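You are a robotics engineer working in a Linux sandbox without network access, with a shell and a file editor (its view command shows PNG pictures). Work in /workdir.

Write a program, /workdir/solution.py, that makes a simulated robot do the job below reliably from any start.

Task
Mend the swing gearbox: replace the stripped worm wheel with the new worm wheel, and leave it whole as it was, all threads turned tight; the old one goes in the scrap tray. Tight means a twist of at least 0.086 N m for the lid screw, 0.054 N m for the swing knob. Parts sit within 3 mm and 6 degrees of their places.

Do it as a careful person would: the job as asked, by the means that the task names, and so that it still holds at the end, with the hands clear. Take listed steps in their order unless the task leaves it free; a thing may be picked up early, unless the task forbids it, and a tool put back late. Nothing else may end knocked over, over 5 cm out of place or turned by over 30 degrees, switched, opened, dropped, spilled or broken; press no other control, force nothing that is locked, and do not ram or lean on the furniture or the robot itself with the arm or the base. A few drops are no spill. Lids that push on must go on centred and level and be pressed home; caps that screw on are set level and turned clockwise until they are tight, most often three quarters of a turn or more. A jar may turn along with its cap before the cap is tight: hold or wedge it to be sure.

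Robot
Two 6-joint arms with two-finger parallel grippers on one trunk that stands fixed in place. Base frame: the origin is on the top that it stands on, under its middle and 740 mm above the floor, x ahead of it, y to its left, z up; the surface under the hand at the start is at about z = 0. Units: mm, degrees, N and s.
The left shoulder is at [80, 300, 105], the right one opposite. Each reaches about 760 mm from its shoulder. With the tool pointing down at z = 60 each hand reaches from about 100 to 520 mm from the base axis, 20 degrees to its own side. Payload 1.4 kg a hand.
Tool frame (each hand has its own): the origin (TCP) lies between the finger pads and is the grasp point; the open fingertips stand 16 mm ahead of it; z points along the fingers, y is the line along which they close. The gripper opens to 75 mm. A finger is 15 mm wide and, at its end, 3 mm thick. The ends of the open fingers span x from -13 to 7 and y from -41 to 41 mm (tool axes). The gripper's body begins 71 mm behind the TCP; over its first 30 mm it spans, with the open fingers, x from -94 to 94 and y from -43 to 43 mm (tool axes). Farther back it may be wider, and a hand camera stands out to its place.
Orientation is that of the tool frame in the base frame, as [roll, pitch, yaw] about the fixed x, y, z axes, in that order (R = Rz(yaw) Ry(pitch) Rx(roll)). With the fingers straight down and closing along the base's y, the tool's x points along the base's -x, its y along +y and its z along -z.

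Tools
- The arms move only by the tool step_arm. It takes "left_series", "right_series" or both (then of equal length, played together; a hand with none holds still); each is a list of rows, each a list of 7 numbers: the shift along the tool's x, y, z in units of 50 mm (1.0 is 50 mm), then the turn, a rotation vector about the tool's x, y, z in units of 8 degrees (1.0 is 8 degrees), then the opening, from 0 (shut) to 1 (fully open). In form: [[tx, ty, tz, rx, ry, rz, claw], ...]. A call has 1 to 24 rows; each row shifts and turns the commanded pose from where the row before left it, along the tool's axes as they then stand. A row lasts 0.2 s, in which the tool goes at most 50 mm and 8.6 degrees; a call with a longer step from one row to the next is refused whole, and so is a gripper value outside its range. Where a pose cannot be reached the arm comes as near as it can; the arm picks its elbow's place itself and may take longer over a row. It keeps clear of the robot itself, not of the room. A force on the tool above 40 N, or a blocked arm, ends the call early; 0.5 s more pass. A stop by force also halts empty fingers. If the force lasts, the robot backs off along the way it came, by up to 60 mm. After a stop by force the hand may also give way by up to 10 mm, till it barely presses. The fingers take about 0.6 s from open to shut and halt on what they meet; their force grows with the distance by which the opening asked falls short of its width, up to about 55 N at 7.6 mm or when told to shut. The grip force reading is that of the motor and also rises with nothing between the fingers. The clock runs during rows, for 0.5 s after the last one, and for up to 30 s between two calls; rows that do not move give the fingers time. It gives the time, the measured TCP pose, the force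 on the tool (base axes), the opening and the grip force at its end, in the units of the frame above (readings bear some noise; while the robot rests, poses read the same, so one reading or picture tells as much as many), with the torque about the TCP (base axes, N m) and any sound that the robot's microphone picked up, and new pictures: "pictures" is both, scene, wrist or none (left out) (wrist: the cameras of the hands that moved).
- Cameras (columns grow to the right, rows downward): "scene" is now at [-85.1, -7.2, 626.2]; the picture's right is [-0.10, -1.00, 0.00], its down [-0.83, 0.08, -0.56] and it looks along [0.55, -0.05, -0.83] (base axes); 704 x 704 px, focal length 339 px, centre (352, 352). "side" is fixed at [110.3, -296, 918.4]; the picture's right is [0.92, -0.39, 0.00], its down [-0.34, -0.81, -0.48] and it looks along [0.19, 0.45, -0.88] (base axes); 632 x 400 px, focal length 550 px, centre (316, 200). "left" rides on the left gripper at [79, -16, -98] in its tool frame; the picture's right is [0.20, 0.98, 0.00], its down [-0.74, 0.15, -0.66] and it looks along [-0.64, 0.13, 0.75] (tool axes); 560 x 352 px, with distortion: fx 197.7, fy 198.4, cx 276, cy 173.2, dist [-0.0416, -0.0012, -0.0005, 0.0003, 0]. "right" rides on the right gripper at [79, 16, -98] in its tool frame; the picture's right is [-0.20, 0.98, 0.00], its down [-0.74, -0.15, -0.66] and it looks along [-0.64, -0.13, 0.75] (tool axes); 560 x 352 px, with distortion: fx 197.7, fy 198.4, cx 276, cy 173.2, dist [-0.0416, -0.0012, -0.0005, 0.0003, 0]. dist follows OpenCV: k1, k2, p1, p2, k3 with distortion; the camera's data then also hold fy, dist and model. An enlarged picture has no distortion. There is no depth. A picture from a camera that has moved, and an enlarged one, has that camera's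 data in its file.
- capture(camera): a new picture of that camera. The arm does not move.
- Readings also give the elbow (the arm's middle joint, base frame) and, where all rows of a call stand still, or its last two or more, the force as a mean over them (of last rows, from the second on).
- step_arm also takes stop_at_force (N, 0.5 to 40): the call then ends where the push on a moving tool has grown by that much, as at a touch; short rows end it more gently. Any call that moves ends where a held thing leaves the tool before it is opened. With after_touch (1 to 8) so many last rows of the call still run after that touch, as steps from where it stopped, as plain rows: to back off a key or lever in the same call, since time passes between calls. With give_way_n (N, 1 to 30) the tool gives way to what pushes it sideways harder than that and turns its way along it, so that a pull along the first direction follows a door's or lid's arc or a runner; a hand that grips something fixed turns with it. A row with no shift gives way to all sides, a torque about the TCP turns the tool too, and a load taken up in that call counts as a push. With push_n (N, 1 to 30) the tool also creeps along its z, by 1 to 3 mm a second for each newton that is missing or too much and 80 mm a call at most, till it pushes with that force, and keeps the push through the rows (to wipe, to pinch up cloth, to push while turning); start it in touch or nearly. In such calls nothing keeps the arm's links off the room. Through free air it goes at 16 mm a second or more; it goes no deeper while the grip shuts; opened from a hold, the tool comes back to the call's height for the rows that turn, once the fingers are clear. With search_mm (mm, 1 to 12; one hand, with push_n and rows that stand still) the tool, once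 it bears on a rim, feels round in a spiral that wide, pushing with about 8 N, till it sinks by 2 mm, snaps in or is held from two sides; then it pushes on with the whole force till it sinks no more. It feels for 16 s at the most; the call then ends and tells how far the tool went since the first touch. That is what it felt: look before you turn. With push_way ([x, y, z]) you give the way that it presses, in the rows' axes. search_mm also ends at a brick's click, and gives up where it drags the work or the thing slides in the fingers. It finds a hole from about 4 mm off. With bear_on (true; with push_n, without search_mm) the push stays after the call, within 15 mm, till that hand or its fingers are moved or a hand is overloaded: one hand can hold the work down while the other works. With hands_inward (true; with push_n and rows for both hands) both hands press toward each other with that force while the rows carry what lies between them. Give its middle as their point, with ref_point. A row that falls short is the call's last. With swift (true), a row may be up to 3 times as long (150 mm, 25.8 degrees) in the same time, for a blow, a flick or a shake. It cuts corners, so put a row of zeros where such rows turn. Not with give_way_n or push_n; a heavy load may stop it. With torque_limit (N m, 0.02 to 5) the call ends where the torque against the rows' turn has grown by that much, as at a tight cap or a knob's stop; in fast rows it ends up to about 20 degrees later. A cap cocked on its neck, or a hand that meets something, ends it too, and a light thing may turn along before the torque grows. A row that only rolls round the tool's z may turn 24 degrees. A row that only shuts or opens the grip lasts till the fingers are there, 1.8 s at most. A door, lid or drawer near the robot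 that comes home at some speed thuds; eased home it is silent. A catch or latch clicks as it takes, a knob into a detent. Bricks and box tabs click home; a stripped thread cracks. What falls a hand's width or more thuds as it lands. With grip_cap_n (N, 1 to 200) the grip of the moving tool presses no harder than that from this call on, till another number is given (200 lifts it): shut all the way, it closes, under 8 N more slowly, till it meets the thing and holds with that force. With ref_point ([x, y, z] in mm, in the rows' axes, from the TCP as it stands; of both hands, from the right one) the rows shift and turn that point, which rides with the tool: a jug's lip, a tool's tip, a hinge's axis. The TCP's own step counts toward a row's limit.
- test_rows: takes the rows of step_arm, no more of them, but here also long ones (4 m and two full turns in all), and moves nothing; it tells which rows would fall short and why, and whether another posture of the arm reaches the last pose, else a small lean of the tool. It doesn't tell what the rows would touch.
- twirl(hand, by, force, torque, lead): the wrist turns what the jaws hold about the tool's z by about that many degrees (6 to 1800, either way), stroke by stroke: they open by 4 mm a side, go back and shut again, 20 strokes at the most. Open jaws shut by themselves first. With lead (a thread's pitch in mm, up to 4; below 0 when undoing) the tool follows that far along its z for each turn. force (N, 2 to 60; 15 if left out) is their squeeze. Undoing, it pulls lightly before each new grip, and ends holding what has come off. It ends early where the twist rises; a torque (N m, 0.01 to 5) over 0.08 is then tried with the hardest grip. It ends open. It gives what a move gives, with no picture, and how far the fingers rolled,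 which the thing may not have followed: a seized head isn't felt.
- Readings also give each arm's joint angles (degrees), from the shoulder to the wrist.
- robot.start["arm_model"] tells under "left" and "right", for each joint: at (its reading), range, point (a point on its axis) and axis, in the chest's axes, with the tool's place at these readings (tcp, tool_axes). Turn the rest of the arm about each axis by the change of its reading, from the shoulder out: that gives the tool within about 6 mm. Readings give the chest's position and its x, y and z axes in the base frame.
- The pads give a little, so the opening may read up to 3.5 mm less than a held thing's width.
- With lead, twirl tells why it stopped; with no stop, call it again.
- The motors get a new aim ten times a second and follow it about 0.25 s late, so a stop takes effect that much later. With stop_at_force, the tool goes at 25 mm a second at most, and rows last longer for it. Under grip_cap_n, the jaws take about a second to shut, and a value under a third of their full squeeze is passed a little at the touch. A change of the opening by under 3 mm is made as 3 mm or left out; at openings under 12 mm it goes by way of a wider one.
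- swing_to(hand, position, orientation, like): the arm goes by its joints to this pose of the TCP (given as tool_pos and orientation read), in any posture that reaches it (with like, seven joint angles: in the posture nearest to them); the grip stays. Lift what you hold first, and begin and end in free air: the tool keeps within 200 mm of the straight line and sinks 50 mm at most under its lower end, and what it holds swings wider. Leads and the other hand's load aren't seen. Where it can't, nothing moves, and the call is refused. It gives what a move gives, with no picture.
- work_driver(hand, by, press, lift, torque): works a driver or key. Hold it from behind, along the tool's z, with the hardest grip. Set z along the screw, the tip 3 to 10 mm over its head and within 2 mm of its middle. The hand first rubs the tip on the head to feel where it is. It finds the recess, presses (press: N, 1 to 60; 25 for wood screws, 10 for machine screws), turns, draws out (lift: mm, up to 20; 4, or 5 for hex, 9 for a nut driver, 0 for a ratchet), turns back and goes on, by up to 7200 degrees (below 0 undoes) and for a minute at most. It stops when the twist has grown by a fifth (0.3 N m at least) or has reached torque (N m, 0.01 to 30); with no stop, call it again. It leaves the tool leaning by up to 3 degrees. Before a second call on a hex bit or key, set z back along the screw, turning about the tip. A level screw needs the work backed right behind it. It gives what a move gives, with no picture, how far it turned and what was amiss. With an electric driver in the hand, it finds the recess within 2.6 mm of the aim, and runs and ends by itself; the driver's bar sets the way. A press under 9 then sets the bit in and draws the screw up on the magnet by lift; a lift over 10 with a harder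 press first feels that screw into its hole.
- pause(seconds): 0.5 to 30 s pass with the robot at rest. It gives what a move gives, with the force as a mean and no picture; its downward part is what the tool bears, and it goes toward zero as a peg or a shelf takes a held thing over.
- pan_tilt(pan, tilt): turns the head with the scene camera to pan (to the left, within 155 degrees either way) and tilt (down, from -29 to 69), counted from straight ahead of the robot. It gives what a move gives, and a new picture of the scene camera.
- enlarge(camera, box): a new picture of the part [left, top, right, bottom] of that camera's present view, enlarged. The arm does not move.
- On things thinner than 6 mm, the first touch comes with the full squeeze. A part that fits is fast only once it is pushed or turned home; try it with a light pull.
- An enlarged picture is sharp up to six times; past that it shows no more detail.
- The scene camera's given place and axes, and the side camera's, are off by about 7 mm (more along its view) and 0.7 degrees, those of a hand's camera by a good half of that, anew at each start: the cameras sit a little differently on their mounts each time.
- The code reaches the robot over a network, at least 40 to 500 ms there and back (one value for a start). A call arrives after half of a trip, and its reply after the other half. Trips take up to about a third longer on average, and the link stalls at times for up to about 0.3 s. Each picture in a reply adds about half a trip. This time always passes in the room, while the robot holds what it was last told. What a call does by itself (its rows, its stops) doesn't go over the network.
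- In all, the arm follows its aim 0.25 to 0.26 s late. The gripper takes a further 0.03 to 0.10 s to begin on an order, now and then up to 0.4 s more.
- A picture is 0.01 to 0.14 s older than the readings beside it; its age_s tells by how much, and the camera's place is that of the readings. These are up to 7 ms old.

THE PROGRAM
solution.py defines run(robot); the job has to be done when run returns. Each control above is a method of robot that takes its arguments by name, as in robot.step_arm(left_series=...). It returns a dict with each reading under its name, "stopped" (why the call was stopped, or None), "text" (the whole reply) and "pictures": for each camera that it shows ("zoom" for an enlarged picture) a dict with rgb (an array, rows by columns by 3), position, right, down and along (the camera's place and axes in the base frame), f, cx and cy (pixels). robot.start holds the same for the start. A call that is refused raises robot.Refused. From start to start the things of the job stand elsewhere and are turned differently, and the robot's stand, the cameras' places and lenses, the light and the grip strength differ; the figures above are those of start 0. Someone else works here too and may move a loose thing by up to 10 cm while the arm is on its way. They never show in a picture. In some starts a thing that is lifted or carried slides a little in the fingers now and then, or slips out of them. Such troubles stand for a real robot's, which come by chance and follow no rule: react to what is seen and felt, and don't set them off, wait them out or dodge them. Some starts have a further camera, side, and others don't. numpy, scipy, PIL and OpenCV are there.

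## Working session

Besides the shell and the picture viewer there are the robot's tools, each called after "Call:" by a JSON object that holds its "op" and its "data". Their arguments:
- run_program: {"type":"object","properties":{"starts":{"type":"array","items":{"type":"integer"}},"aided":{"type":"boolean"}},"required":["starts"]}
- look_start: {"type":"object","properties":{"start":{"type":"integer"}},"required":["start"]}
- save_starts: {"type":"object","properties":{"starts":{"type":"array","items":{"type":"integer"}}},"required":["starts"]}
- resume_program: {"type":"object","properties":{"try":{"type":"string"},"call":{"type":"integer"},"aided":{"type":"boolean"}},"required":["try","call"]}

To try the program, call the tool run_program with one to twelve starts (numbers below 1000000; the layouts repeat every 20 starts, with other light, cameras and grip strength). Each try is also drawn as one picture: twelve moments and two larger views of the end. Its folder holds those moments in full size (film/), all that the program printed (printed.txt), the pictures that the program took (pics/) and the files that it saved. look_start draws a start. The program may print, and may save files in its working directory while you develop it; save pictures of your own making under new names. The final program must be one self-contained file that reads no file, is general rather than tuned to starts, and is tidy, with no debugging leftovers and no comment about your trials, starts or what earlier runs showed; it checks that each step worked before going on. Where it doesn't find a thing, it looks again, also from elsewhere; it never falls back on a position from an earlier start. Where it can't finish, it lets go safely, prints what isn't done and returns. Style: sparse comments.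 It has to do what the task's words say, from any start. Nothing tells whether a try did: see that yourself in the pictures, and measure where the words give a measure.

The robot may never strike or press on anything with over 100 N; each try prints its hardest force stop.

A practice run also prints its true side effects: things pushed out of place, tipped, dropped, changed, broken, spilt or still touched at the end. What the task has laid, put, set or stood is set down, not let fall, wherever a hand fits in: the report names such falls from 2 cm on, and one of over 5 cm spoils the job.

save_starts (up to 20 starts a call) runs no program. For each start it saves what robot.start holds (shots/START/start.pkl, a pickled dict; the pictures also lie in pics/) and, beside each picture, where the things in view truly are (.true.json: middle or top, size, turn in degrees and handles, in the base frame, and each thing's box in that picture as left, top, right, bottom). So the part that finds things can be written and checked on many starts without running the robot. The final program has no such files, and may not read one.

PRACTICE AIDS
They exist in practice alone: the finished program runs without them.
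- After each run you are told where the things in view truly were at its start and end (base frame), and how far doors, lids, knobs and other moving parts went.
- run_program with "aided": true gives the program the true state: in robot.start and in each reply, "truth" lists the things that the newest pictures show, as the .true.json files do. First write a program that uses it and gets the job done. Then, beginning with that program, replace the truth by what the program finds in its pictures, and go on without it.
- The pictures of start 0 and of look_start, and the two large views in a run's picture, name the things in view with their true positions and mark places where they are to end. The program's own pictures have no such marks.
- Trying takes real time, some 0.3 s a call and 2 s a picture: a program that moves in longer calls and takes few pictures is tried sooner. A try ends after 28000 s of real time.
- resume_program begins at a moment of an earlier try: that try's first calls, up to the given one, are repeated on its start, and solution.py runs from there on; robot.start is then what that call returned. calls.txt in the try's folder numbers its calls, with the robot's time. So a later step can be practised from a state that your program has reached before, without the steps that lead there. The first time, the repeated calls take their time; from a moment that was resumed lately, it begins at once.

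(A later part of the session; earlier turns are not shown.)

```bash
cd /workdir && cat arm.py && cat build.py && cat drv_plain.py && cat dev.py devlog.py
```

```text
from models import *
from devlog import log, pr, keep

JOINTS = [0, 1, 3, 4, 5, 6]
OPEN = 75.0
FLIP = np.diag([-1.0, 1, -1])


class Trouble(Exception):
    """A step went wrong in a way that a new look may mend."""


def wrap(deg):
    return (deg + 180) % 360 - 180


def spin(deg):
    return rot(np.radians(deg) * UP)


def down(p, yaw, pitch=0.0):
    """Tool pose at p with the fingers down, pitched about their closing line."""
    return frame(p, spin(yaw) @ FLIP @ rot(vec(0, np.radians(pitch), 0)))


def raised(T, dz):
    return frame(dz * UP) @ T


def gap(A, B):
    """Shift and turn that lead from pose B to pose A."""
    return np.r_[A[:3, 3] - B[:3, 3], rotvec(A[:3, :3] @ B[:3, :3].T)]


def between(A, B, t):
    d = gap(B, A) * t
    return frame(A[:3, 3] + d[:3], rot(d[3:]) @ A[:3, :3])


class Chain:
    """Kinematics of one arm, as its motors read it."""

    def __init__(self, start, side):
        m, chest = start["arm_model"][side], vec(*start["chest position"])
        self.at = np.radians(m["at"])[JOINTS]
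        self.limits = np.radians(np.array(m["range"])[JOINTS] + [2.0, -2.0])
        self.limits[2, 0] += np.radians(10)
        self.points = np.array(m["point"])[JOINTS] + chest
        self.axes = unit(np.array(m["axis"])[JOINTS])
        self.tool = frame(chest + m["tcp"], Rotation.from_matrix(np.transpose(m["tool_axes"])).as_matrix())

    def pose(self, q, jacobian=False):
        T, axes, points = np.eye(4), [], []
        for R, a, p in zip(rot(self.axes * (q - self.at)[:, None]), self.axes, self.points):
            axes.append(T[:3, :3] @ a)
            points.append(apply(T, p))
            T = T @ frame(p - R @ p, R)
        T = T @ self.tool
        if jacobian:
            return T, np.vstack([np.cross(axes, T[:3, 3] - np.array(points)).T, np.transpose(axes)])
        return T

    def solve(self, goal, q, bounded=True):
        """Joint angles for a pose; at a joint's end the place is kept and the tool leans."""
        q = np.array(q, float)
        lo, hi = self.limits.T if bounded else (-9.0, 9.0)
        q = np.clip(q, lo, hi)
        w = vec(1, 1, 1, 20, 20, 20)
        for _ in range(40):
            T, J = self.pose(q, True)
            A, e = np.vstack([J * w[:, None], 1.5 * np.eye(6)]), np.r_[gap(goal, T) * w, np.zeros(6)]
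            d = np.linalg.solve(A.T @ A, A.T @ e)
            if ((q + d < lo) | (q + d > hi)).any():
                d = lsq_linear(A, e, (lo - q, hi - q), method="bvls").x
            q = q + d * min(1, 0.25 / max(np.abs(d).max(), 1e-9))
            if np.abs(d).max() < 2e-5:
                break
        return q


class Hand:
    """One arm, steered in the board's frame by what its camera sees.

    A Kalman filter holds how the true pose departs from the readings: joint offsets,
    joint play, and a shift and tilt of the arm's foot."""

    PLAY = np.radians([0.2, 0.15, 0.15, 0.15, 0.15, 0.2])
    BACKLASH = np.radians([0.17, 0.03, 0.02, 0.09, 0.06, 0.04])
    SLACK = np.radians([0.35, 0.9, 0.7, 0.44, 0.58, 0.65]) + BACKLASH
    SAG = np.radians([0, -0.12, -0.08, -0.08, 0, 0])

    def __init__(self, robot, side, board):
        self.robot, self.side, self.board = robot, side, board
        self.chain = Chain(robot.start, side)
        self.foot = frame(self.chain.points[0])
        self.error = np.zeros(17)
        self.cov = np.diag(np.r_[np.radians([1, 1.2, 1.2, 2.5, 2.5, 2.5]), self.PLAY, 10, 10, 4, np.radians([0.4, 0.8])] ** 2)
        self.lag = self.usual_lag = self.SAG + self.SLACK * [-1, 1, 1, -1, -1, -1]
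        self.way, self.motors, self.command = np.zeros(6), None, None
        self.load, self.off_centre = [], 0.0
        self.note(robot.start)
        self.command = self.read
        self.opening = OPEN
        self.fixed_at = self.q
        self.lens = View(robot.start["pictures"][side])
        self.mount = self.told_mount = inv(self.read) @ self.lens.told
        self.ready = False

    def note(self, reply):
        s = self.side
        self.reply, self.settled = reply, False
        self.read = frame(reply[s + "_tool_pos"], Rotation.from_euler("xyz", reply[s + "_orientation"], degrees=True).as_matrix())
        motors = self.chain.solve(self.read, np.radians(reply[s + "_joint angles"])[JOINTS], False)
        if self.command is not None:
            pull = (self.chain.solve(self.command, motors, False) - motors - self.SAG) / self.SLACK
            self.way = np.where(np.abs(motors - self.motors) > 0.002, np.clip(4 * pull, -1, 1), self.way)
        self.motors, self.q = motors, motors - self.BACKLASH * self.way
        self.width = reply[s + "_width"]
        return reply

    def stand(self, error):
        return inv(self.board) @ self.foot @ twist(np.r_[error[12:], 0]) @ inv(self.foot)

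    def predict(self, q, error=None):
        e = self.error if error is None else error
        return self.stand(e) @ self.chain.pose(q + e[:6] + e[6:12])

    @property
    def pose(self):
        return self.predict(self.q)

    def joints_for(self, goal, seed=None):
        """Motor angles that truly bring the tool to goal."""
        offset = self.error[:6] + self.error[6:12]
        seed = self.q if seed is None else seed
        ideal = self.chain.solve(inv(self.stand(self.error)) @ goal, seed + offset, False) - offset
        lo, hi = self.chain.limits.T
        if ((ideal > lo) & (ideal < hi)).all():
            return ideal
        q = np.clip(ideal, lo, hi)
        for _ in range(3):
            now, d = self.chain.pose(q), gap(self.board @ goal, self.board @ self.predict(q))
            q = self.chain.solve(frame(now[:3, 3] + d[:3], rot(d[3:]) @ now[:3, :3]), q)
        return q

    def strain(self, goal):
        """How badly a pose suits the arm: by the lean that it needs, and by a nearly straight elbow."""
        q = self.joints_for(goal)
        return np.degrees(np.linalg.norm(gap(goal, self.predict(q))[3:])) + max(0, 65 - np.degrees(q[2])) / 12

    def learn(self, seen, spread):
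        """Take in a measured tool pose with its covariance."""
        kept = np.ones(17)
        kept[6:12] = np.exp(-np.abs(self.q - self.fixed_at).max() / 0.1 - 0.2)
        self.fixed_at = self.q
        self.error *= kept
        self.cov *= np.outer(kept, kept)
        self.cov[6:12, 6:12] += np.diag(self.PLAY ** 2 * (1 - kept[6] ** 2))
        self.cov[12:14, 12:14] += 0.03 * np.eye(2)
        prior = self.error.copy()
        h = np.r_[np.full(12, 1e-4), 0.01, 0.01, 0.01, 1e-4, 1e-4]
        for _ in range(2):
            now = self.pose
            H = np.column_stack([gap(self.predict(self.q, self.error + h * e), now) / (h @ e) for e in np.eye(17)])
            K = self.cov @ H.T @ np.linalg.inv(H @ self.cov @ H.T + spread)
            self.error = prior + K @ (gap(seen, now) + H @ (self.error - prior))
        self.cov = self.cov - K @ H @ self.cov

    def rows_through(self, poses, opening):
        rows = []
        for T in poses:
            d = inv(self.command) @ T
            n = int(max(1, np.ceil(np.linalg.norm(d[:3, 3]) / 48), np.ceil(np.degrees(np.linalg.norm(rotvec(d[:3, :3]))) / 8.3)))
            start = self.command
            for i in range(1, n + 1):
                step = between(start, T, i / n)
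                d = inv(self.command) @ step
                rows.append([float(v) for v in (*d[:3, 3] / 50, *np.degrees(rotvec(d[:3, :3])) / 8, opening / OPEN)])
                self.command = step
        return rows

    def send(self, poses, opening=None, **options):
        """Play commanded poses, a row each. True if a torque limit ended them."""
        self.opening = self.opening if opening is None else float(np.clip(opening, 0, OPEN))
        return self.play(self.rows_through(poses, self.opening), **options)

    def play(self, rows, **options):
        for i in range(0, len(rows), 24):
            reply = self.note(self.robot.step_arm(**{self.side + "_series": rows[i:i + 24]}, **options))
            if reply["stopped"]:
                self.command = self.read
                if "torque_limit" in options and "torque" in reply["stopped"]:
                    return True
                raise Trouble("the %s arm was stopped (%s)" % (self.side, reply["stopped"]))
        return False

    def settle(self):
        """The joints creep on for a moment after a move."""
        if not self.settled:
            self.note(self.robot.pause(seconds=0.8))
            self.settled = True

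    def anchor(self):
        """Steps are relative and their small errors add up; this sets the commanded pose anew."""
        T = self.aim(self.q + self.SAG)
        try:
            reply = self.robot.swing_to(hand=self.side, position=T[:3, 3].tolist(), like=self.reply[self.side + "_joint angles"],
                                        orientation=Rotation.from_matrix(T[:3, :3]).as_euler("xyz", degrees=True).tolist())
        except self.robot.Refused:
            log('anchor refused')
            return
        self.command = T
        self.note(reply)

    def aim(self, q):
        return self.chain.pose(np.clip(q, *self.chain.limits.T))

    @property
    def base(self):
        return (inv(self.board) @ self.foot)[:3, 3]

    def bearing(self, p):
        """Yaw at which the wrist's roll is in the middle of its range."""
        d = p - self.base
        return np.degrees(np.arctan2(d[1], d[0]))

    def split(self, T):
        """Place, yaw and lean of a tool pose."""
        R, mid = T[:3, :3] @ FLIP, self.bearing(T[:3, 3])
        yaw = mid + wrap(np.degrees(np.arctan2(R[1, 0] - R[0, 1], R[0, 0] + R[1, 1])) - mid)
        return np.r_[T[:3, 3], yaw, np.degrees(rotvec(R @ spin(-yaw)))[:2]]

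    def trace(self, poses):
        path = [self.q]
        for T in poses:
            path.append(self.joints_for(T, path[-1]))
        return path[1:]

    def line(self, A, B, step):
        a, b = self.split(A), self.split(B)
        n = int(max(1, np.ceil(np.linalg.norm((b - a)[:3]) / step), np.ceil(np.linalg.norm((b - a)[3:]) / 7.9)))
        return [frame(c[:3], rot(np.radians([*c[4:], 0])) @ spin(c[3]) @ FLIP) for c in np.linspace(a, b, n + 1)[1:]]

    def follow(self, poses, opening=None, **options):
        """Pass through true poses, with each joint's aim ahead of it by its friction."""
        path = np.array([self.q] + self.trace(poses))
        way = np.clip(np.diff(path, axis=0) / np.radians(0.1), -1, 1)
        return self.send([self.aim(q) for q in path[1:] + self.SAG + self.SLACK * way], opening, **options)

    def go(self, *goals, step=25.0, **options):
        stops = [self.pose, *goals]
        return self.follow([T for A, B in zip(stops, goals) for T in self.line(A, B, step)], **options)

    def stroke(self, goal, rise=15.0, opening=None):
        """Come down on goal so that friction holds each joint back by the same amount every time."""
        top = raised(goal, rise)
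        q = self.joints_for(top)
        back = self.joints_for(raised(top, 6), q) + np.radians([1.2, -2.6, 0, 0, 1.8, 2.0])
        if self.pose[2, 3] < top[2, 3] - 3:
            self.go(top, step=8, opening=opening)
        path = [back, back, (back + q) / 2, q] + self.trace(self.line(top, goal, 5.0))
        self.send([self.aim(q + self.lag) for q in path + path[-1:]], opening)
        self.settle()
        lag = self.chain.solve(self.command, self.q, False) - self.q
        log('  lag', self.side, np.degrees(self.lag).round(2), np.degrees(lag).round(2), np.degrees(self.q).round(0))
        self.lag = self.lag + 0.35 * (lag - self.lag)
        self.usual_lag = self.usual_lag + 0.15 * np.clip(lag - self.usual_lag, -0.008, 0.008)

    def sink(self, goal, step=3.0):
        """Carry a stroke on downward."""
        self.send([self.aim(q + self.lag) for q in self.trace(self.line(self.pose, goal, step))])
        self.settle()

    def lift(self, goal):
        """Go straight up to goal; friction makes the first move fall short."""
        self.go(goal, step=2.5)
        self.settle()
        short = goal[2, 3] - self.pose[2, 3]
        if short > 1:
            self.go(raised(goal, min(short, 4)), step=2.5)

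    def lower(self, by):
        """Go down till something is touched."""
        rows = self.rows_through([raised(self.command, -by * k / 24) for k in range(1, 25)], self.opening)
        self.note(self.robot.step_arm(**{self.side + "_series": rows}, stop_at_force=20))
        self.command = self.read

    def shut(self, force):
        """Grip, with the joints' aims set where the arm stands."""
        rows = self.rows_through([self.aim(self.q + self.SAG)], self.opening)
        self.opening = 0.0
        return self.play(rows + self.rows_through([self.command], 0.0), grip_cap_n=force)

    def release(self, opening):
        self.load = []
        self.send([self.command], opening)
        self.anchor()

    def picture(self, box=None):
        self.settle()
        if box is None:
            view = View(self.robot.capture(camera=self.side)["pictures"][self.side])
        else:
            view = View(self.robot.enlarge(camera=self.side, box=box)["pictures"]["zoom"])
        return self.place(view)

    def close_up(self, X):
        self.settle()
        self.lens.pose = self.pose @ self.mount
        return self.picture(zoom_box(self.lens, X))

    def place(self, view):
        """Put a picture where the hand's camera now is thought to be."""
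        tool = self.pose
        view.pose = tool @ self.mount @ inv(self.read @ self.told_mount) @ view.told
        view.covers = [(gripper(self.width), tool)] + [(shape, tool @ T) for shape, T in self.load]
        return view

    def fix(self, view, things, wide=False):
        """Measure the true pose against the board; False if the board wasn't recognised."""
        scene, here = bench().among(things), np.eye(4)
        share = 0.0
        if not wide:
            found, share, cov = fit(view, scene, here, (2, 2, 2, 0.6, 0.6, 0.6), reach=5)
        if share < 0.72:
            marks = landmarks().among(things)
            S = sweep(view, marks, here, 30 if wide else 12, (-6, -3, 0, 3, 6) if wide else (0,))
            S = fit(view, marks, S, (12, 12, 12, 4, 4, 4), reach=16, rounds=4)[0]
            other = fit(view, scene, S, (3, 3, 3, 1, 1, 1), reach=4)
            if other[1] > share + 0.03:
                found, share, cov = other
        self.share = share  # dev
        if share < 0.58:
            return False
        tool = inv(found) @ self.pose
        A = np.eye(6)
        A[:3, 3:] = np.cross(np.eye(3), tool[:3, 3]).T
        self.learn(tool, A @ cov @ A.T + np.diag(vec(0.05, 0.05, 0.05, 3e-4, 3e-4, 3e-4) ** 2))
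        self.place(view)
        return True

    def calibrate(self):
        """Find where the camera sits by the outline of the fingers."""
        seen = []
        for opening in (50, OPEN):
            self.send([self.command] * 4, opening)
            view = self.picture([176, 105, 376, 231])
            view.pose, view.covers = inv(self.read) @ view.told, []
            seen.append((view, finger_outline(self.width)))
        T = frame(apply(sweep(*seen[-1], np.eye(4), 42, blur=3.0), 10 * UP) - 10 * UP)
        T = fit(*seen[-1], T, (4, 3, 4, 0.2, 0.2, 0.2), reach=16, rounds=4)[0]
        fits = [fit(*pair, T, (2, 2, 2, 0.1, 0.1, 0.1), reach=4) for pair in seen]
        log('calib', [(f[0][:3, 3], round(f[1], 2)) for f in fits])
        if min(f[1] for f in fits) < 0.6:
            return False
        self.mount = inv(between(fits[0][0], fits[1][0], 0.5)) @ self.told_mount
        return True
"""Joins the modules into the self-contained solution.py."""
import re, sys, ast
HEAD='''"""Mend the swing gearbox: knob and lid off, stripped wheel to the tray, new wheel in, lid and knob on and tight.

Everything is placed in the frame of the board, which the cameras find by fitting edge models.
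Units are mm and degrees, but joint angles and rotation vectors are in radians."""
'''
out=[]
for f in ('vis','models','arm','survey','loose','job'):
    lines=[l for l in open(f'/workdir/{f}.py').read().split('\n')
           if not re.match(r'\s*log\(|from (vis|models|arm|survey|loose|devlog) import',l) and not l.endswith('# dev')]
    out.append('\n'.join(lines).strip('\n'))
src=HEAD+'\n\n\n'.join(out)+'\n'
tree=ast.parse(src)
assert not re.search(r'\b(log|keep|err|pr|mark)\(',src)
open(sys.argv[1] if len(sys.argv)>1 else '/workdir/solution.py','w').write(src)
print(len(src.split('\n')),'lines')
import sys
sys.path.insert(0,'/workdir')
import cv2; cv2.setNumThreads(1)
import job
from dev import *
def run(real):
    job.run(Counted(real))
from models import *
import json, re
from devlog import *
np.set_printoptions(precision=2, suppress=True, linewidth=200)
def canvas(view, scale=2):
    return cv2.resize(np.clip(255*(view.rgb[..., ::-1]/255.)**0.7,0,255).astype(np.uint8), None, fx=scale, fy=scale, interpolation=cv2.INTER_CUBIC)
def draw(view, shape, T, scale=2, im=None, col=(0,255,0)):
    if im is None: im = canvas(view, scale)
    rows, u, n = visible_edges(view, shape, T)
    for p in u:
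        cv2.circle(im, (int((p[0]*scale-0.5)*8), int((p[1]*scale-0.5)*8)), 5, col, -1, cv2.LINE_AA, 3)
    return im
def load(f):
    c = json.load(open(f[:-4] + '.json')); c['rgb'] = cv2.imread(f)[..., ::-1]
    return c
def show(r,h,tag=''):
    print(tag,'t',r['time'],r[h+'_tool_pos'],r[h+'_orientation'],'F',r[h+'_contact_force'],'T',r[h+'_ft_torque'],'w',r[h+'_width'],r[h+'_finger_force'],'q',r[h+'_joint angles'],r['stopped'] or '')
def extra(r):
    keys=('left_','right_','chest','time','head','pictures')
    return ' | '.join(l for l in r['text'].split('\n') if not l.startswith(keys))
def pr(T):
    return f"{T[:3,3]} lean {np.degrees(T[:2,2]*np.sign(T[2,2]))} yaw {np.degrees(np.arctan2(-T[0,1],T[1,1])):.1f}"
import pickle, os
class Counted:
    """dev wrapper: counts calls for checkpoints"""
    def __init__(self, robot, n=0):
        self._r=robot; self.n=n; self.start=robot.start; self.Refused=robot.Refused; self.truth={t['name']:t for t in robot.start.get('truth') or []}; self.seen={}; self.last=0; self.cell=None; L.robot=self
    def __getattr__(self, k):
        if k.startswith('_'): raise AttributeError(k)
        f=getattr(self._r,k)
        def g(**a):
            self.n+=1
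            r=f(**a)
            if isinstance(r,dict):
                if r.get('truth') and r.get('pictures'):
                    self.truth.update({t['name']:t for t in r['truth']}); self.last=self.n; self.seen.update({t['name']:self.n for t in r['truth']})
                e=' '.join(l for l in extra(r).split(' | ') if 'joints allow' not in l and not l.startswith(('truth','stopped')) and l.strip())
                e=re.sub(r'stops so far: \d+','',e).strip()
                if k!='enlarge' and k!='capture' and (e or r.get('stopped')): log('   >>',k,(r.get('stopped') or '')[:75],e[:120])
            return r
        return g
    def __getstate__(self): return {'n':self.n,'start':self.start,'truth':self.truth,'seen':{},'last':0,'cell':None}
    def __setstate__(self,d): self.__dict__.update(d)
def ckpt(robot,name,obj):
    pickle.dump((robot,obj),open(f'ck_{name}.pkl','wb')); log(f'[ckpt {name} call {robot.n}]')
def restore(real,path):
    robot,obj=pickle.load(open('/workdir/runs/'+path,'rb')); robot._r=real; robot.Refused=real.Refused; L.robot=robot; robot.cell=obj; robot.seen={}; robot.last=0
    return robot,obj

def truth(c,*names):
    """true places, relative to the true board"""
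    h=c.hand; T={t['name']:t for t in c.robot.capture(camera='scene')['truth']}
    T.update({t['name']:t for t in c.robot.capture(camera=h.side)['truth']} if h else {})
    G=np.array(T['gearbox board']['centre'])-[45,0,13]
    log('TRUTH',*[f"{n[-9:]} {np.array(t['centre'])-G} y{t['yaw']:.0f} t{t['tilt']};" for n,t in T.items() if 'centre' in t and any(k in n for k in names)])
def ft(h):
    r=h.reply; s=h.side
    return f"w {h.width} F {r[s+'_contact_force']} T {r[s+'_ft_torque']}"
def rejoin(real,path,n):
    """restore a checkpoint, then take up the readings of a later call"""
    robot,c=restore(real,path); robot.n=n; h=c.hand
    h.command=None; h.note(real.start); h.command=h.read
    return robot,c
def shot(c,X,name,shape=None,T=None):
    v=c.hand.close_up(X); keep(v,shape or Shape(),np.eye(4) if T is None else T,name); return v

def fresh(c):
    import job
    n=job.Cell(None)
    for p,q in zip(c.parts,n.parts): p.shape=q.shape
    for h in c.hands.values(): h.robot=c.robot
import numpy as np
np.set_printoptions(precision=2, suppress=True, linewidth=200)
class L:
    robot=None; file=None
def log(*a):
    if L.file is None: L.file=open('log.txt','a',buffering=1)
    n=getattr(L.robot,'n','')
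    print(n,*[(f'{x:.2f}' if isinstance(x,float) else x) for x in a],file=L.file)

def pr(T):
    return f"{T[:3,3]} lean {np.degrees(T[:2,2]*np.sign(T[2,2]))} yaw {np.degrees(np.arctan2(-T[0,1],T[1,1])):.1f}"
def keep(view,shape,T,name):
    import dev, cv2, os, pickle
    os.makedirs('fit',exist_ok=True); n=getattr(L.robot,'n',0); name=name.replace(' ','_')
    cv2.imwrite(f'fit/{n:04d}_{name}.jpg',dev.draw(view,shape,T,1))
    import copy
    v=copy.copy(view); v.slopes={}; v.image=v.level=None; v.rgb=cv2.imencode('.png',view.rgb)[1]
    pickle.dump((v,T),open(f'fit/{n:04d}_{name}.pkl','wb'))
def revive(f):
    import cv2, pickle
    v,T=pickle.load(open(f,'rb')); v.rgb=cv2.imdecode(v.rgb,1); v.image=v.rgb.astype(np.float32); v.level=cv2.GaussianBlur(v.image,(0,0),2.5)+12
    return v,T
MID={'swing knob':13,'lid screw':1.9,'lid':10.2,'stripped worm wheel':10.4,'new worm wheel':10.4,'scrap tray':11}
def err(part,T=None,fresh=False):
    """true minus estimated place (aided runs only)"""
    r=L.robot
    if not getattr(r,'truth',None): return ''
    if fresh: r.capture(camera=r.cell.hand.side)
    G=np.array(r.truth['gearbox board']['centre'])-[45,0,13]
    if part=='housing':
        t=r.truth['gearbox housing']; return f"| housing {np.array(t['centre'])-G-[0,7,40]} t{t['tilt']}"
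    n='gearbox lid' if part.name=='lid' else part.name
    t=r.truth.get(n)
    if t is None or r.seen.get(n)!=r.last: return '| unseen'
    return f"| err {(np.array(t['centre'])-G-T[:3,3]-T[:3,2]*MID[part.name]).round(1)} y{t['yaw']:.0f} t{t['tilt']}"
def mark(name,c):
    import dev
    r=L.robot; log('==',name,'t',c.hand.reply['time'] if c.hand else 0)
    dev.ckpt(r,f'{r.n:04d}_{name}',c)
```

```bash
cd /workdir && sed -n 318,470p job.py
```

```text
            if np.linalg.norm(miss[:2]) < tolerance * (1 + n / 6) and abs(miss[2]) < 2:
                return

    def awkward(self, goal, opening, room):
        """How badly a tool pose suits the arm and the room around it."""
        X = apply(goal, gripper_points(opening))
        tight = max(0, 7 - room.distance(X).min()) + 3 * max(0, 2.5 - ground().distance(X).min())
        return tight + self.hand.strain(goal) + self.hand.strain(raised(goal, 35))

    # Gripping

    def grip_pose(self, part, yaw, T=None):
        T = part.pose if T is None else T
        return down(apply(T, part.grip), yaw) @ frame((0, -self.hand.off_centre, 0))

    def best_yaw(self, part, T):
        if not part.round:
            return yaw_of(T) + 180 * (self.hand.side == "left")
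        mid, room = self.hand.bearing(T[:3, 3]), self.obstacles(part)
        return mid + min(np.arange(-90, 91, 15),
                         key=lambda roll: self.awkward(self.grip_pose(part, mid + roll, T), part.opening, room) + abs(roll) / 90)

    def take(self, part, yaw=None):
        """Grip a standing part."""
        hand = self.hand
        yaw = self.best_yaw(part, part.pose) if yaw is None else yaw
        self.travel(raised(self.grip_pose(part, yaw), 32), part.opening)
        hand.anchor()
        self.sight()
        self.look(part, 8)
        for n in range(5):
            if not part.round:
                yaw += wrap(2 * (yaw_of(part.pose) - yaw)) / 2
            hand.stroke(raised(self.grip_pose(part, yaw), 0 if n else 6), 15 if n else 10)
            self.sight()
            if n == 0 and not part.seated:
                self.look(part)
            miss = gap(self.grip_pose(part, yaw), hand.pose)
            log('  take', miss[:3], np.degrees(miss[3:]))
            if n and np.linalg.norm(miss[:2]) < 1.0 + 0.3 * n and abs(miss[2]) < 1.6:
                break
        self.clasp(part)

    def slanted_grips(self, part):
        """Tool poses and widths for a grip on a tilted part, each with a cost for what is left to right."""
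        for height, width in part.waists:
            for a in range(0, 360, 15) if part.round else [180 * (self.hand.side == "left")]:
                for pitch in range(-175, 180, 5):
                    G = down((part.grip[0], 0, height), a, pitch)
                    tool = part.pose @ G
                    if lean_of(tool) > 45 or abs(tool[2, 1]) > (0.2 if part.round else 0.6):
                        continue
                    for depth in (6, 3.5):
                        S = G @ frame((1.5, 0, depth - 16))
                        scrape = max(0, 0.5 - part.shape.distance(apply(S, gripper_points(width + 6))).min())
                        yield part.pose @ S, width, abs(pitch) / 8 + lean_of(tool) / 20 + 5 * abs(tool[2, 1]) + 2 * scrape - depth / 2

    def pick_up(self, part):
        """Grip a part that lies tilted."""
        hand, room, best = self.hand, self.obstacles(part), (np.inf, None, 0)
        for goal, width, cost in sorted(self.slanted_grips(part), key=lambda grip: grip[2]):
            if cost < best[0]:
                best = min(best, (cost + self.awkward(goal, width + 16, room), goal, width), key=lambda grip: grip[0])
        _, goal, width = best
        log('  pick up', best[0], pr(goal), width, lean_of(goal))
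        self.travel(raised(goal, 50), width + 16)
        hand.anchor()
        self.sight()
        self.align(raised(goal, 18), 1.5)
        hand.sink(goal)
        self.sight()
        if abs(goal[2, 3] - hand.pose[2, 3]) > 1.5:
            hand.sink(raised(goal, np.clip(goal[2, 3] - hand.pose[2, 3], -3, 3)))
        log('  picked', gap(goal, hand.pose)[:3])
        self.clasp(part, width=width)

    def clasp(self, part, force=None, width=None):
        """Shut the fingers on a part; a width is given for a slanted grip."""
        hand, self.askew, width = self.hand, width is not None, width or part.width
        hand.shut(force or part.force)
        log('  clasp', part.name, hand.width, hand.reply[hand.side + '_finger_force'], pr(hand.pose))
        if abs(hand.width - width) > 2.5 + self.askew:
            hand.release(width + 18)
            if not part.seated:
                part.lose()
            raise Trouble("the grip missed the " + part.name)
        T = inv(hand.pose) @ part.pose
        R = rot((0, np.arctan2(-T[0, 2], -T[2, 2]), 0)) @ FLIP @ spin(180 * (not part.round and T[0, 0] > 0))
        self.held, self.span, part.pose = part, hand.width, None
        self.set_grasp(frame((T[0, 3], hand.off_centre, T[2, 3]), R))

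    def set_grasp(self, G):
        self.grasp = G
        self.hand.load = [(self.held.shape, G)]

    def let_go(self):
        part, T = self.held, self.carried
        part.pose, self.held = self.seat(part) if part.seated else frame(T[:3, 3], spin(yaw_of(T))), None
        self.hand.release(self.span + 18)

    def bare_board(self):
        """Cells of the board, and whether one of the cameras sees them bare."""
        bare = False
        for view in (self.head.overview(), self.hand.picture()):
            X, rgb = top_view(view, BOARD_TOP, (-72, 163), (-246, 247), 2.0)
            bare |= shades(rgb)["wood"]
        return X, cv2.morphologyEx(bare.astype(np.uint8), cv2.MORPH_CLOSE, np.ones((3, 3))) > 0

    def free_spot(self, *parts, near=(0, 0)):
        """A pose on the board for the last of the parts, in easy reach, that leaves room for the others."""
        hand, (X, bare), spots = self.hand, self.bare_board(), []
        middles = X[8:-8:4, 8:-8:4].reshape(-1, 3)
        for part in parts:
            taken = self.obstacles(*parts).among(spots).distance(X + 5 * UP) < 0
            clear = [2 * cv2.distanceTransform(m.astype(np.uint8), cv2.DIST_L2, 5) for m in (~taken, bare & ~taken)]
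            half = part.half * (1, 1, 0)
            foot = np.column_stack([grid(1, 0.2), np.zeros(121)]) * half * (0.8 if part.round else 1)
            rolls = (0,) if part.round else (-30, 0, 30, 60)
            poses = [frame(p, spin(hand.bearing(p) + 180 * (hand.side == "left") + roll)) for p in middles for roll in rolls]
            points = np.array([apply(T, foot)[:, :2] for T in poses])
            cells = np.clip(np.rint((points - X[0, 0, :2]) / 2).astype(int), 0, np.array(bare.shape) - 1)
            known, seen = (c[cells[..., 0], cells[..., 1]].min(1) for c in clear)
            outside = np.maximum(np.abs(points - (45, 10)) - (108, 220), 0).max((1, 2))
            middle = points.mean(1)
            reach = np.linalg.norm(middle - hand.base[:2], axis=1)
            cost = (2 * np.maximum(0, 34 - known) + np.maximum(0, 28 - seen) + 3 * outside
                    + np.maximum(0, np.abs(reach - 290) - 60) / 3 + np.linalg.norm(middle - near, axis=1) / 15)
            k = cost.argmin()
            log('free spot', part.name, pr(poses[k]), cost[k], known[k], seen[k], reach[k])
            spots.append((part.shape, poses[k]))
        return spots[-1][1]

    def landing(self, T):
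        """The most upright pose in which the hand can set the held part down at T."""
        part, room, options = self.held, self.obstacles(), []
        rolls = np.arange(-90, 91, 15)
        for roll in rolls if part.round else [0]:
            yaw = self.hand.bearing(T[:3, 3]) + roll if part.round else yaw_of(T)
            for tilt in range(-175, 180, 5) if self.askew else [0]:
                R = spin(yaw) @ rot(vec(0, np.radians(tilt), 0))
                S = frame(T[:3, 3] - (*R[:2, 2] * part.half[2], (part.shape.skin @ R[2]).min() * (tilt != 0)), R)
                goal = S @ inv(self.grasp)
                if lean_of(goal) < 50:
                    options.append((self.awkward(goal, self.span + 18, room) + abs(tilt) / 6 + abs(roll) / 90, S))
        log('  landing', min(o[0] for o in options), tilt_of(min(options, key=lambda option: option[0])[1]))
        return min(options, key=lambda option: option[0])[1]

    def put(self, T):
        """Set the held part down at T."""
        hand, part, T = self.hand, self.held, self.landing(T)
        self.travel(raised(T @ inv(self.grasp), 25))
        hand.anchor()
        self.sight()
```

```bash
cd /workdir && cat solution.py && grep -v "lag \|fix " runs/045_start21/log.txt | cut -c1-220 | head -70
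```

```text
import sys
sys.path.insert(0,'/workdir')
import cv2; cv2.setNumThreads(1)
from job import *
from dev import *
import glob
def run(real):
    robot,c=restore(real,glob.glob('/workdir/runs/044_start21/ck_*_lid_on.pkl')[0][14:]); fresh(c)
    lid=c.lid; c.fetch(lid,c.box); hand,yaw=c.hand,yaw_of(c.seat(lid))
    for off in ((0,-2.0),(2.2,0),(0,2.6),(-2.5,1),(0,-3)):
        c.travel(c.over_seat(yaw,84)); hand.anchor(); c.sight(); c.look_at_box(); c.check_grasp()
        ok=c.screw_hangs(); log('HANGS',ok)
        if not ok:
            c.right_screw(); c.fetch(lid,c.box); continue
        A=frame((*off,0))
        c.align(c.over_seat(yaw,56),1.3); c.check_grasp(); c.align(A@c.over_seat(yaw,46),0.5)
        for z in (39,36):
            hand.sink(A@c.over_seat(yaw,z),2); c.sight(); c.check_grasp(); ok=c.screw_hangs(); log('LID',off,z,pr(c.carried),ok)
        hand.lift(raised(hand.pose,25))
    c.travel(c.over_seat(yaw,84)); c.sight(); c.check_grasp(); log('HANGS',c.screw_hangs())
392   find lid [  80.66 -106.95   12.39] lean [-0.09 -0.1 ] yaw 48.5 0.89 | err [ 0.4 -0.  -0.6] y-131 t0
396   find lid [  80.65 -106.95   12.47] lean [-0.07 -0.14] yaw 48.5 0.90 | err [ 0.4 -0.  -0.7] y-131 t0
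396   take [-0.1  -0.56 -7.23] [-0.23 -0.08  0.06]
400   take [-0.2   0.37 -0.39] [0.2  0.04 0.11]
401   clasp lid 55.40 27.60 [  76.65 -111.25   34.23] lean [-0.11  0.27] yaw 48.5
407   boxpose 0.82 [ 0.34 -0.35  0.01] lean [ 0.02 -0.03] yaw -0.1 
408   grasp lid 0.80 [ 0.07  0.33 -0.51] [-0.06  0.12 -0.13] [-5.85  0.6  21.23] | err [ 0.7 -0.6 -0.2] y-90 t1
409   screw [-0.68  0.08  0.73] 0.93 | err [-0.  -0.6  0.4] y-97 t1
409 HANGS True
412   align [-1.11 -0.41  0.31] [-0.05  0.08  0.25]
413   grasp lid 0.84 [0.12 0.29 0.13] [-0.09 -0.05 -0.  ] [-5.73  0.89 21.36] | err [-0.2  0.1  0.2] y-90 t0
416   align [ 1.86  0.97 -3.13] [ 0.09 -0.24 -0.07]
420   align [ 1.13  1.19 -3.1 ] [-0.04 -0.08 -0.06]
424   align [-1.01 -0.93  3.36] [-0.11 -0.05 -0.04]
428   align [-0.39 -0.82  1.98] [-0.35  0.05 -0.18]
432   align [ 0.32  1.38 -3.14] [0.19 0.15 0.33]
436   align [ 0.05 -0.15  2.54] [ 0.27 -0.08 -0.01]
440   align [-0.28 -0.29  0.8 ] [-0.26 -0.07 -0.01]
444   grasp lid 0.91 [-0.36 -0.26 -0.18] [-0.04 -0.49 -0.01] [-6.09  0.63 21.19] | err [-0.2 -0.2  0.4] y-90 t1
445   screw [-0.86  1.03  0.71] 0.95 | err [ 0.6 -0.   0.3] y-98 t1
445 LID (0, -2.0) 39 [ 1.2  -1.73 38.36] lean [ 0.23 -0.66] yaw 89.9 True
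449   grasp lid 0.90 [ 0.2  -0.21  0.09] [ 0.02 -0.02 -0.03] [-5.89  0.42 21.28] | err [0.2 0.1 0.3] y-90 t1
450   screw [-0.57  1.09 -0.47] 0.89 | err [-0.4  0.1  0.2] y-94 t0
450 LID (0, -2.0) 36 [ 0.71 -0.94 34.49] lean [ 0.67 -0.65] yaw 90.0 True
459   boxpose 0.28 [-0.64  0.12 -0.  ] lean [-0.04  0.  ] yaw -0.4 
460   grasp lid 0.79 [-0.01  0.2   0.02] [0.09 0.05 0.06] [-5.9   0.63 21.3 ] | err [ 0.1 -0.3  0.6] y-90 t0
461   screw [-0.24  1.41  1.14] 0.95 | err [ 0.2 -0.8 -0.3] y-94 t4
461 HANGS True
464   align [-0.28 -1.3   3.09] [-0.17 -0.31 -0.16]
468   align [ 0.35 -0.54  2.82] [-0.12 -0.39 -0.11]
472   align [-0.02  0.38  1.31] [ 0.21 -0.13  0.05]
473   grasp lid 0.78 [-0.35 -0.2   0.11] [-0.02  0.01  0.  ] [-6.25  0.43 21.41] | err [ 0.5 -0.6  0.2] y-90 t0
476   align [ 0.02  1.51 -0.87] [ 0.33 -0.35 -0.05]
480   align [ 1.55  0.28 -0.42] [ 0.06 -0.22  0.22]
484   align [-0.46  0.42 -0.2 ] [-0.12  0.24  0.07]
488   grasp lid 0.86 [ 0.53  0.35 -0.24] [0.1  0.23 0.13] [-5.72  0.78 21.17] | err [ 0.1 -0.2  0.2] y-90 t0
489   screw [-1.11  0.75  1.19] 0.94 | err [0.5 0.1 0.2] y-94 t4
489 LID (2.2, 0) 39 [ 3.02 -0.83 43.63] lean [-0.45 -0.1 ] yaw 89.8 True
493   grasp lid 0.87 [ 0.17  0.12 -0.31] [0.05 0.2  0.06] [-5.55  0.89 20.86] | err [ 0.9  0.2 -0. ] y-90 t0
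494   screw [-0.83  0.89  0.87] 0.95 | err [ 0.1 -0.7  0.1] y-94 t4
494 LID (2.2, 0) 36 [ 3.22 -1.21 43.83] lean [-0.54  0.12] yaw 89.7 True
503   boxpose 0.39 [-0.44  0.13  0.01] lean [-0.02  0.06] yaw -0.5 
504   grasp lid 0.80 [-0.46 -0.24  0.4 ] [-0.05 -0.32 -0.26] [-6.01  0.66 21.26] | err [ 0.7 -0.3  0.2] y-90 t1
505   screw [-0.79  1.26  1.04] 0.96 | err [ 0.2 -0.6  0.3] y-93 t4
505 HANGS True
508   align [-0.1  -1.47  1.2 ] [-0.32 -0.26 -0.01]
512   align [-0.61 -0.75  0.79] [ 0.01 -0.04 -0.14]
513   grasp lid 0.79 [-0.16  0.12  0.6 ] [-0.02 -0.18  0.09] [-6.17  0.78 21.86] | err [ 0.2 -0.5  0.2] y-90 t0
516   align [0.81 1.2  0.94] [-0.   -0.09  0.15]
520   align [-0.1   0.93 -0.46] [-0.12  0.34  0.12]
524   align [0.38 0.5  1.35] [ 0.07 -0.53 -0.09]
528   grasp lid 0.79 [-0.19 -0.37 -0.6 ] [-0.03 -0.03 -0.05] [-6.36  0.4  21.25] | err [-0.4  0.1  0.1] y-90 t0
529   screw [-0.66  1.2   1.12] 0.96 | err [ 0.1 -0.2  0.2] y-94 t3
529 LID (0, 2.6) 39 [ 0.37  1.94 39.71] lean [ 0.4  -0.13] yaw 90.1 True
533   grasp lid 0.88 [ 0.44  0.33 -0.08] [-0.03 -0.04  0.03] [-5.92  0.73 21.18] | err [-0.5 -0.6  0.2] y-90 t0
534   screw [-0.74 -0.06  0.84] 0.95 | err [ 0.1 -0.6  0.5] y-94 t1
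534 LID (0, 2.6) 36 [ 0.41  1.65 36.61] lean [ 0.39 -0.08] yaw 90.1 True
543   boxpose 0.35 [-0.68 -0.99  0.01] lean [-0.05  0.  ] yaw -0.3 
544   grasp lid 0.78 [0.13 0.16 0.17] [-0.05  0.19 -0.13] [-5.79  0.89 21.35] | err [ 0.1 -0.6  0.4] y-90 t0
545   screw [-0.52  1.5   0.97] 0.96 | err [ 0.6 -1.2  0.4] y-94 t4
545 HANGS True
548   align [ 0.   -2.01  0.83] [-0.14 -0.08 -0.3 ]
552   align [-0.03 -0.24  0.63] [-0.04  0.18 -0.1 ]
553   grasp lid 0.80 [-0.25 -0.1   0.19] [ 0.01 -0.04  0.1 ] [-6.04  0.79 21.54] | err [ 0.5 -0.1  0.6] y-90 t0
556   align [ 0.05 -0.29 -0.16] [-0.09  0.06 -0.01]
560   grasp lid 0.85 [ 0.1  -0.35 -0.25] [-0.04 -0.02  0.04] [-5.94  0.44 21.29] | err [ 0.4 -0.4  0.3] y-90 t0
561   screw [1.15 0.44 1.49] 0.92 | err [ 0.1 -0.8  0.1] y-94 t4
561 LID (-2.5, 1) 39 [-2.38  0.39 43.47] lean [ 0.02 -0.17] yaw 89.9 True
565   grasp lid 0.86 [ 0.11  0.05 -0.01] [-0.03 -0.    0.  ] [-5.83  0.49 21.28] | err [ 0.4 -0.1  0.6] y-90 t0
566   screw [1.13 0.55 1.69] 0.88 | err [ 0.2 -0.6  0.1] y-94 t4
```

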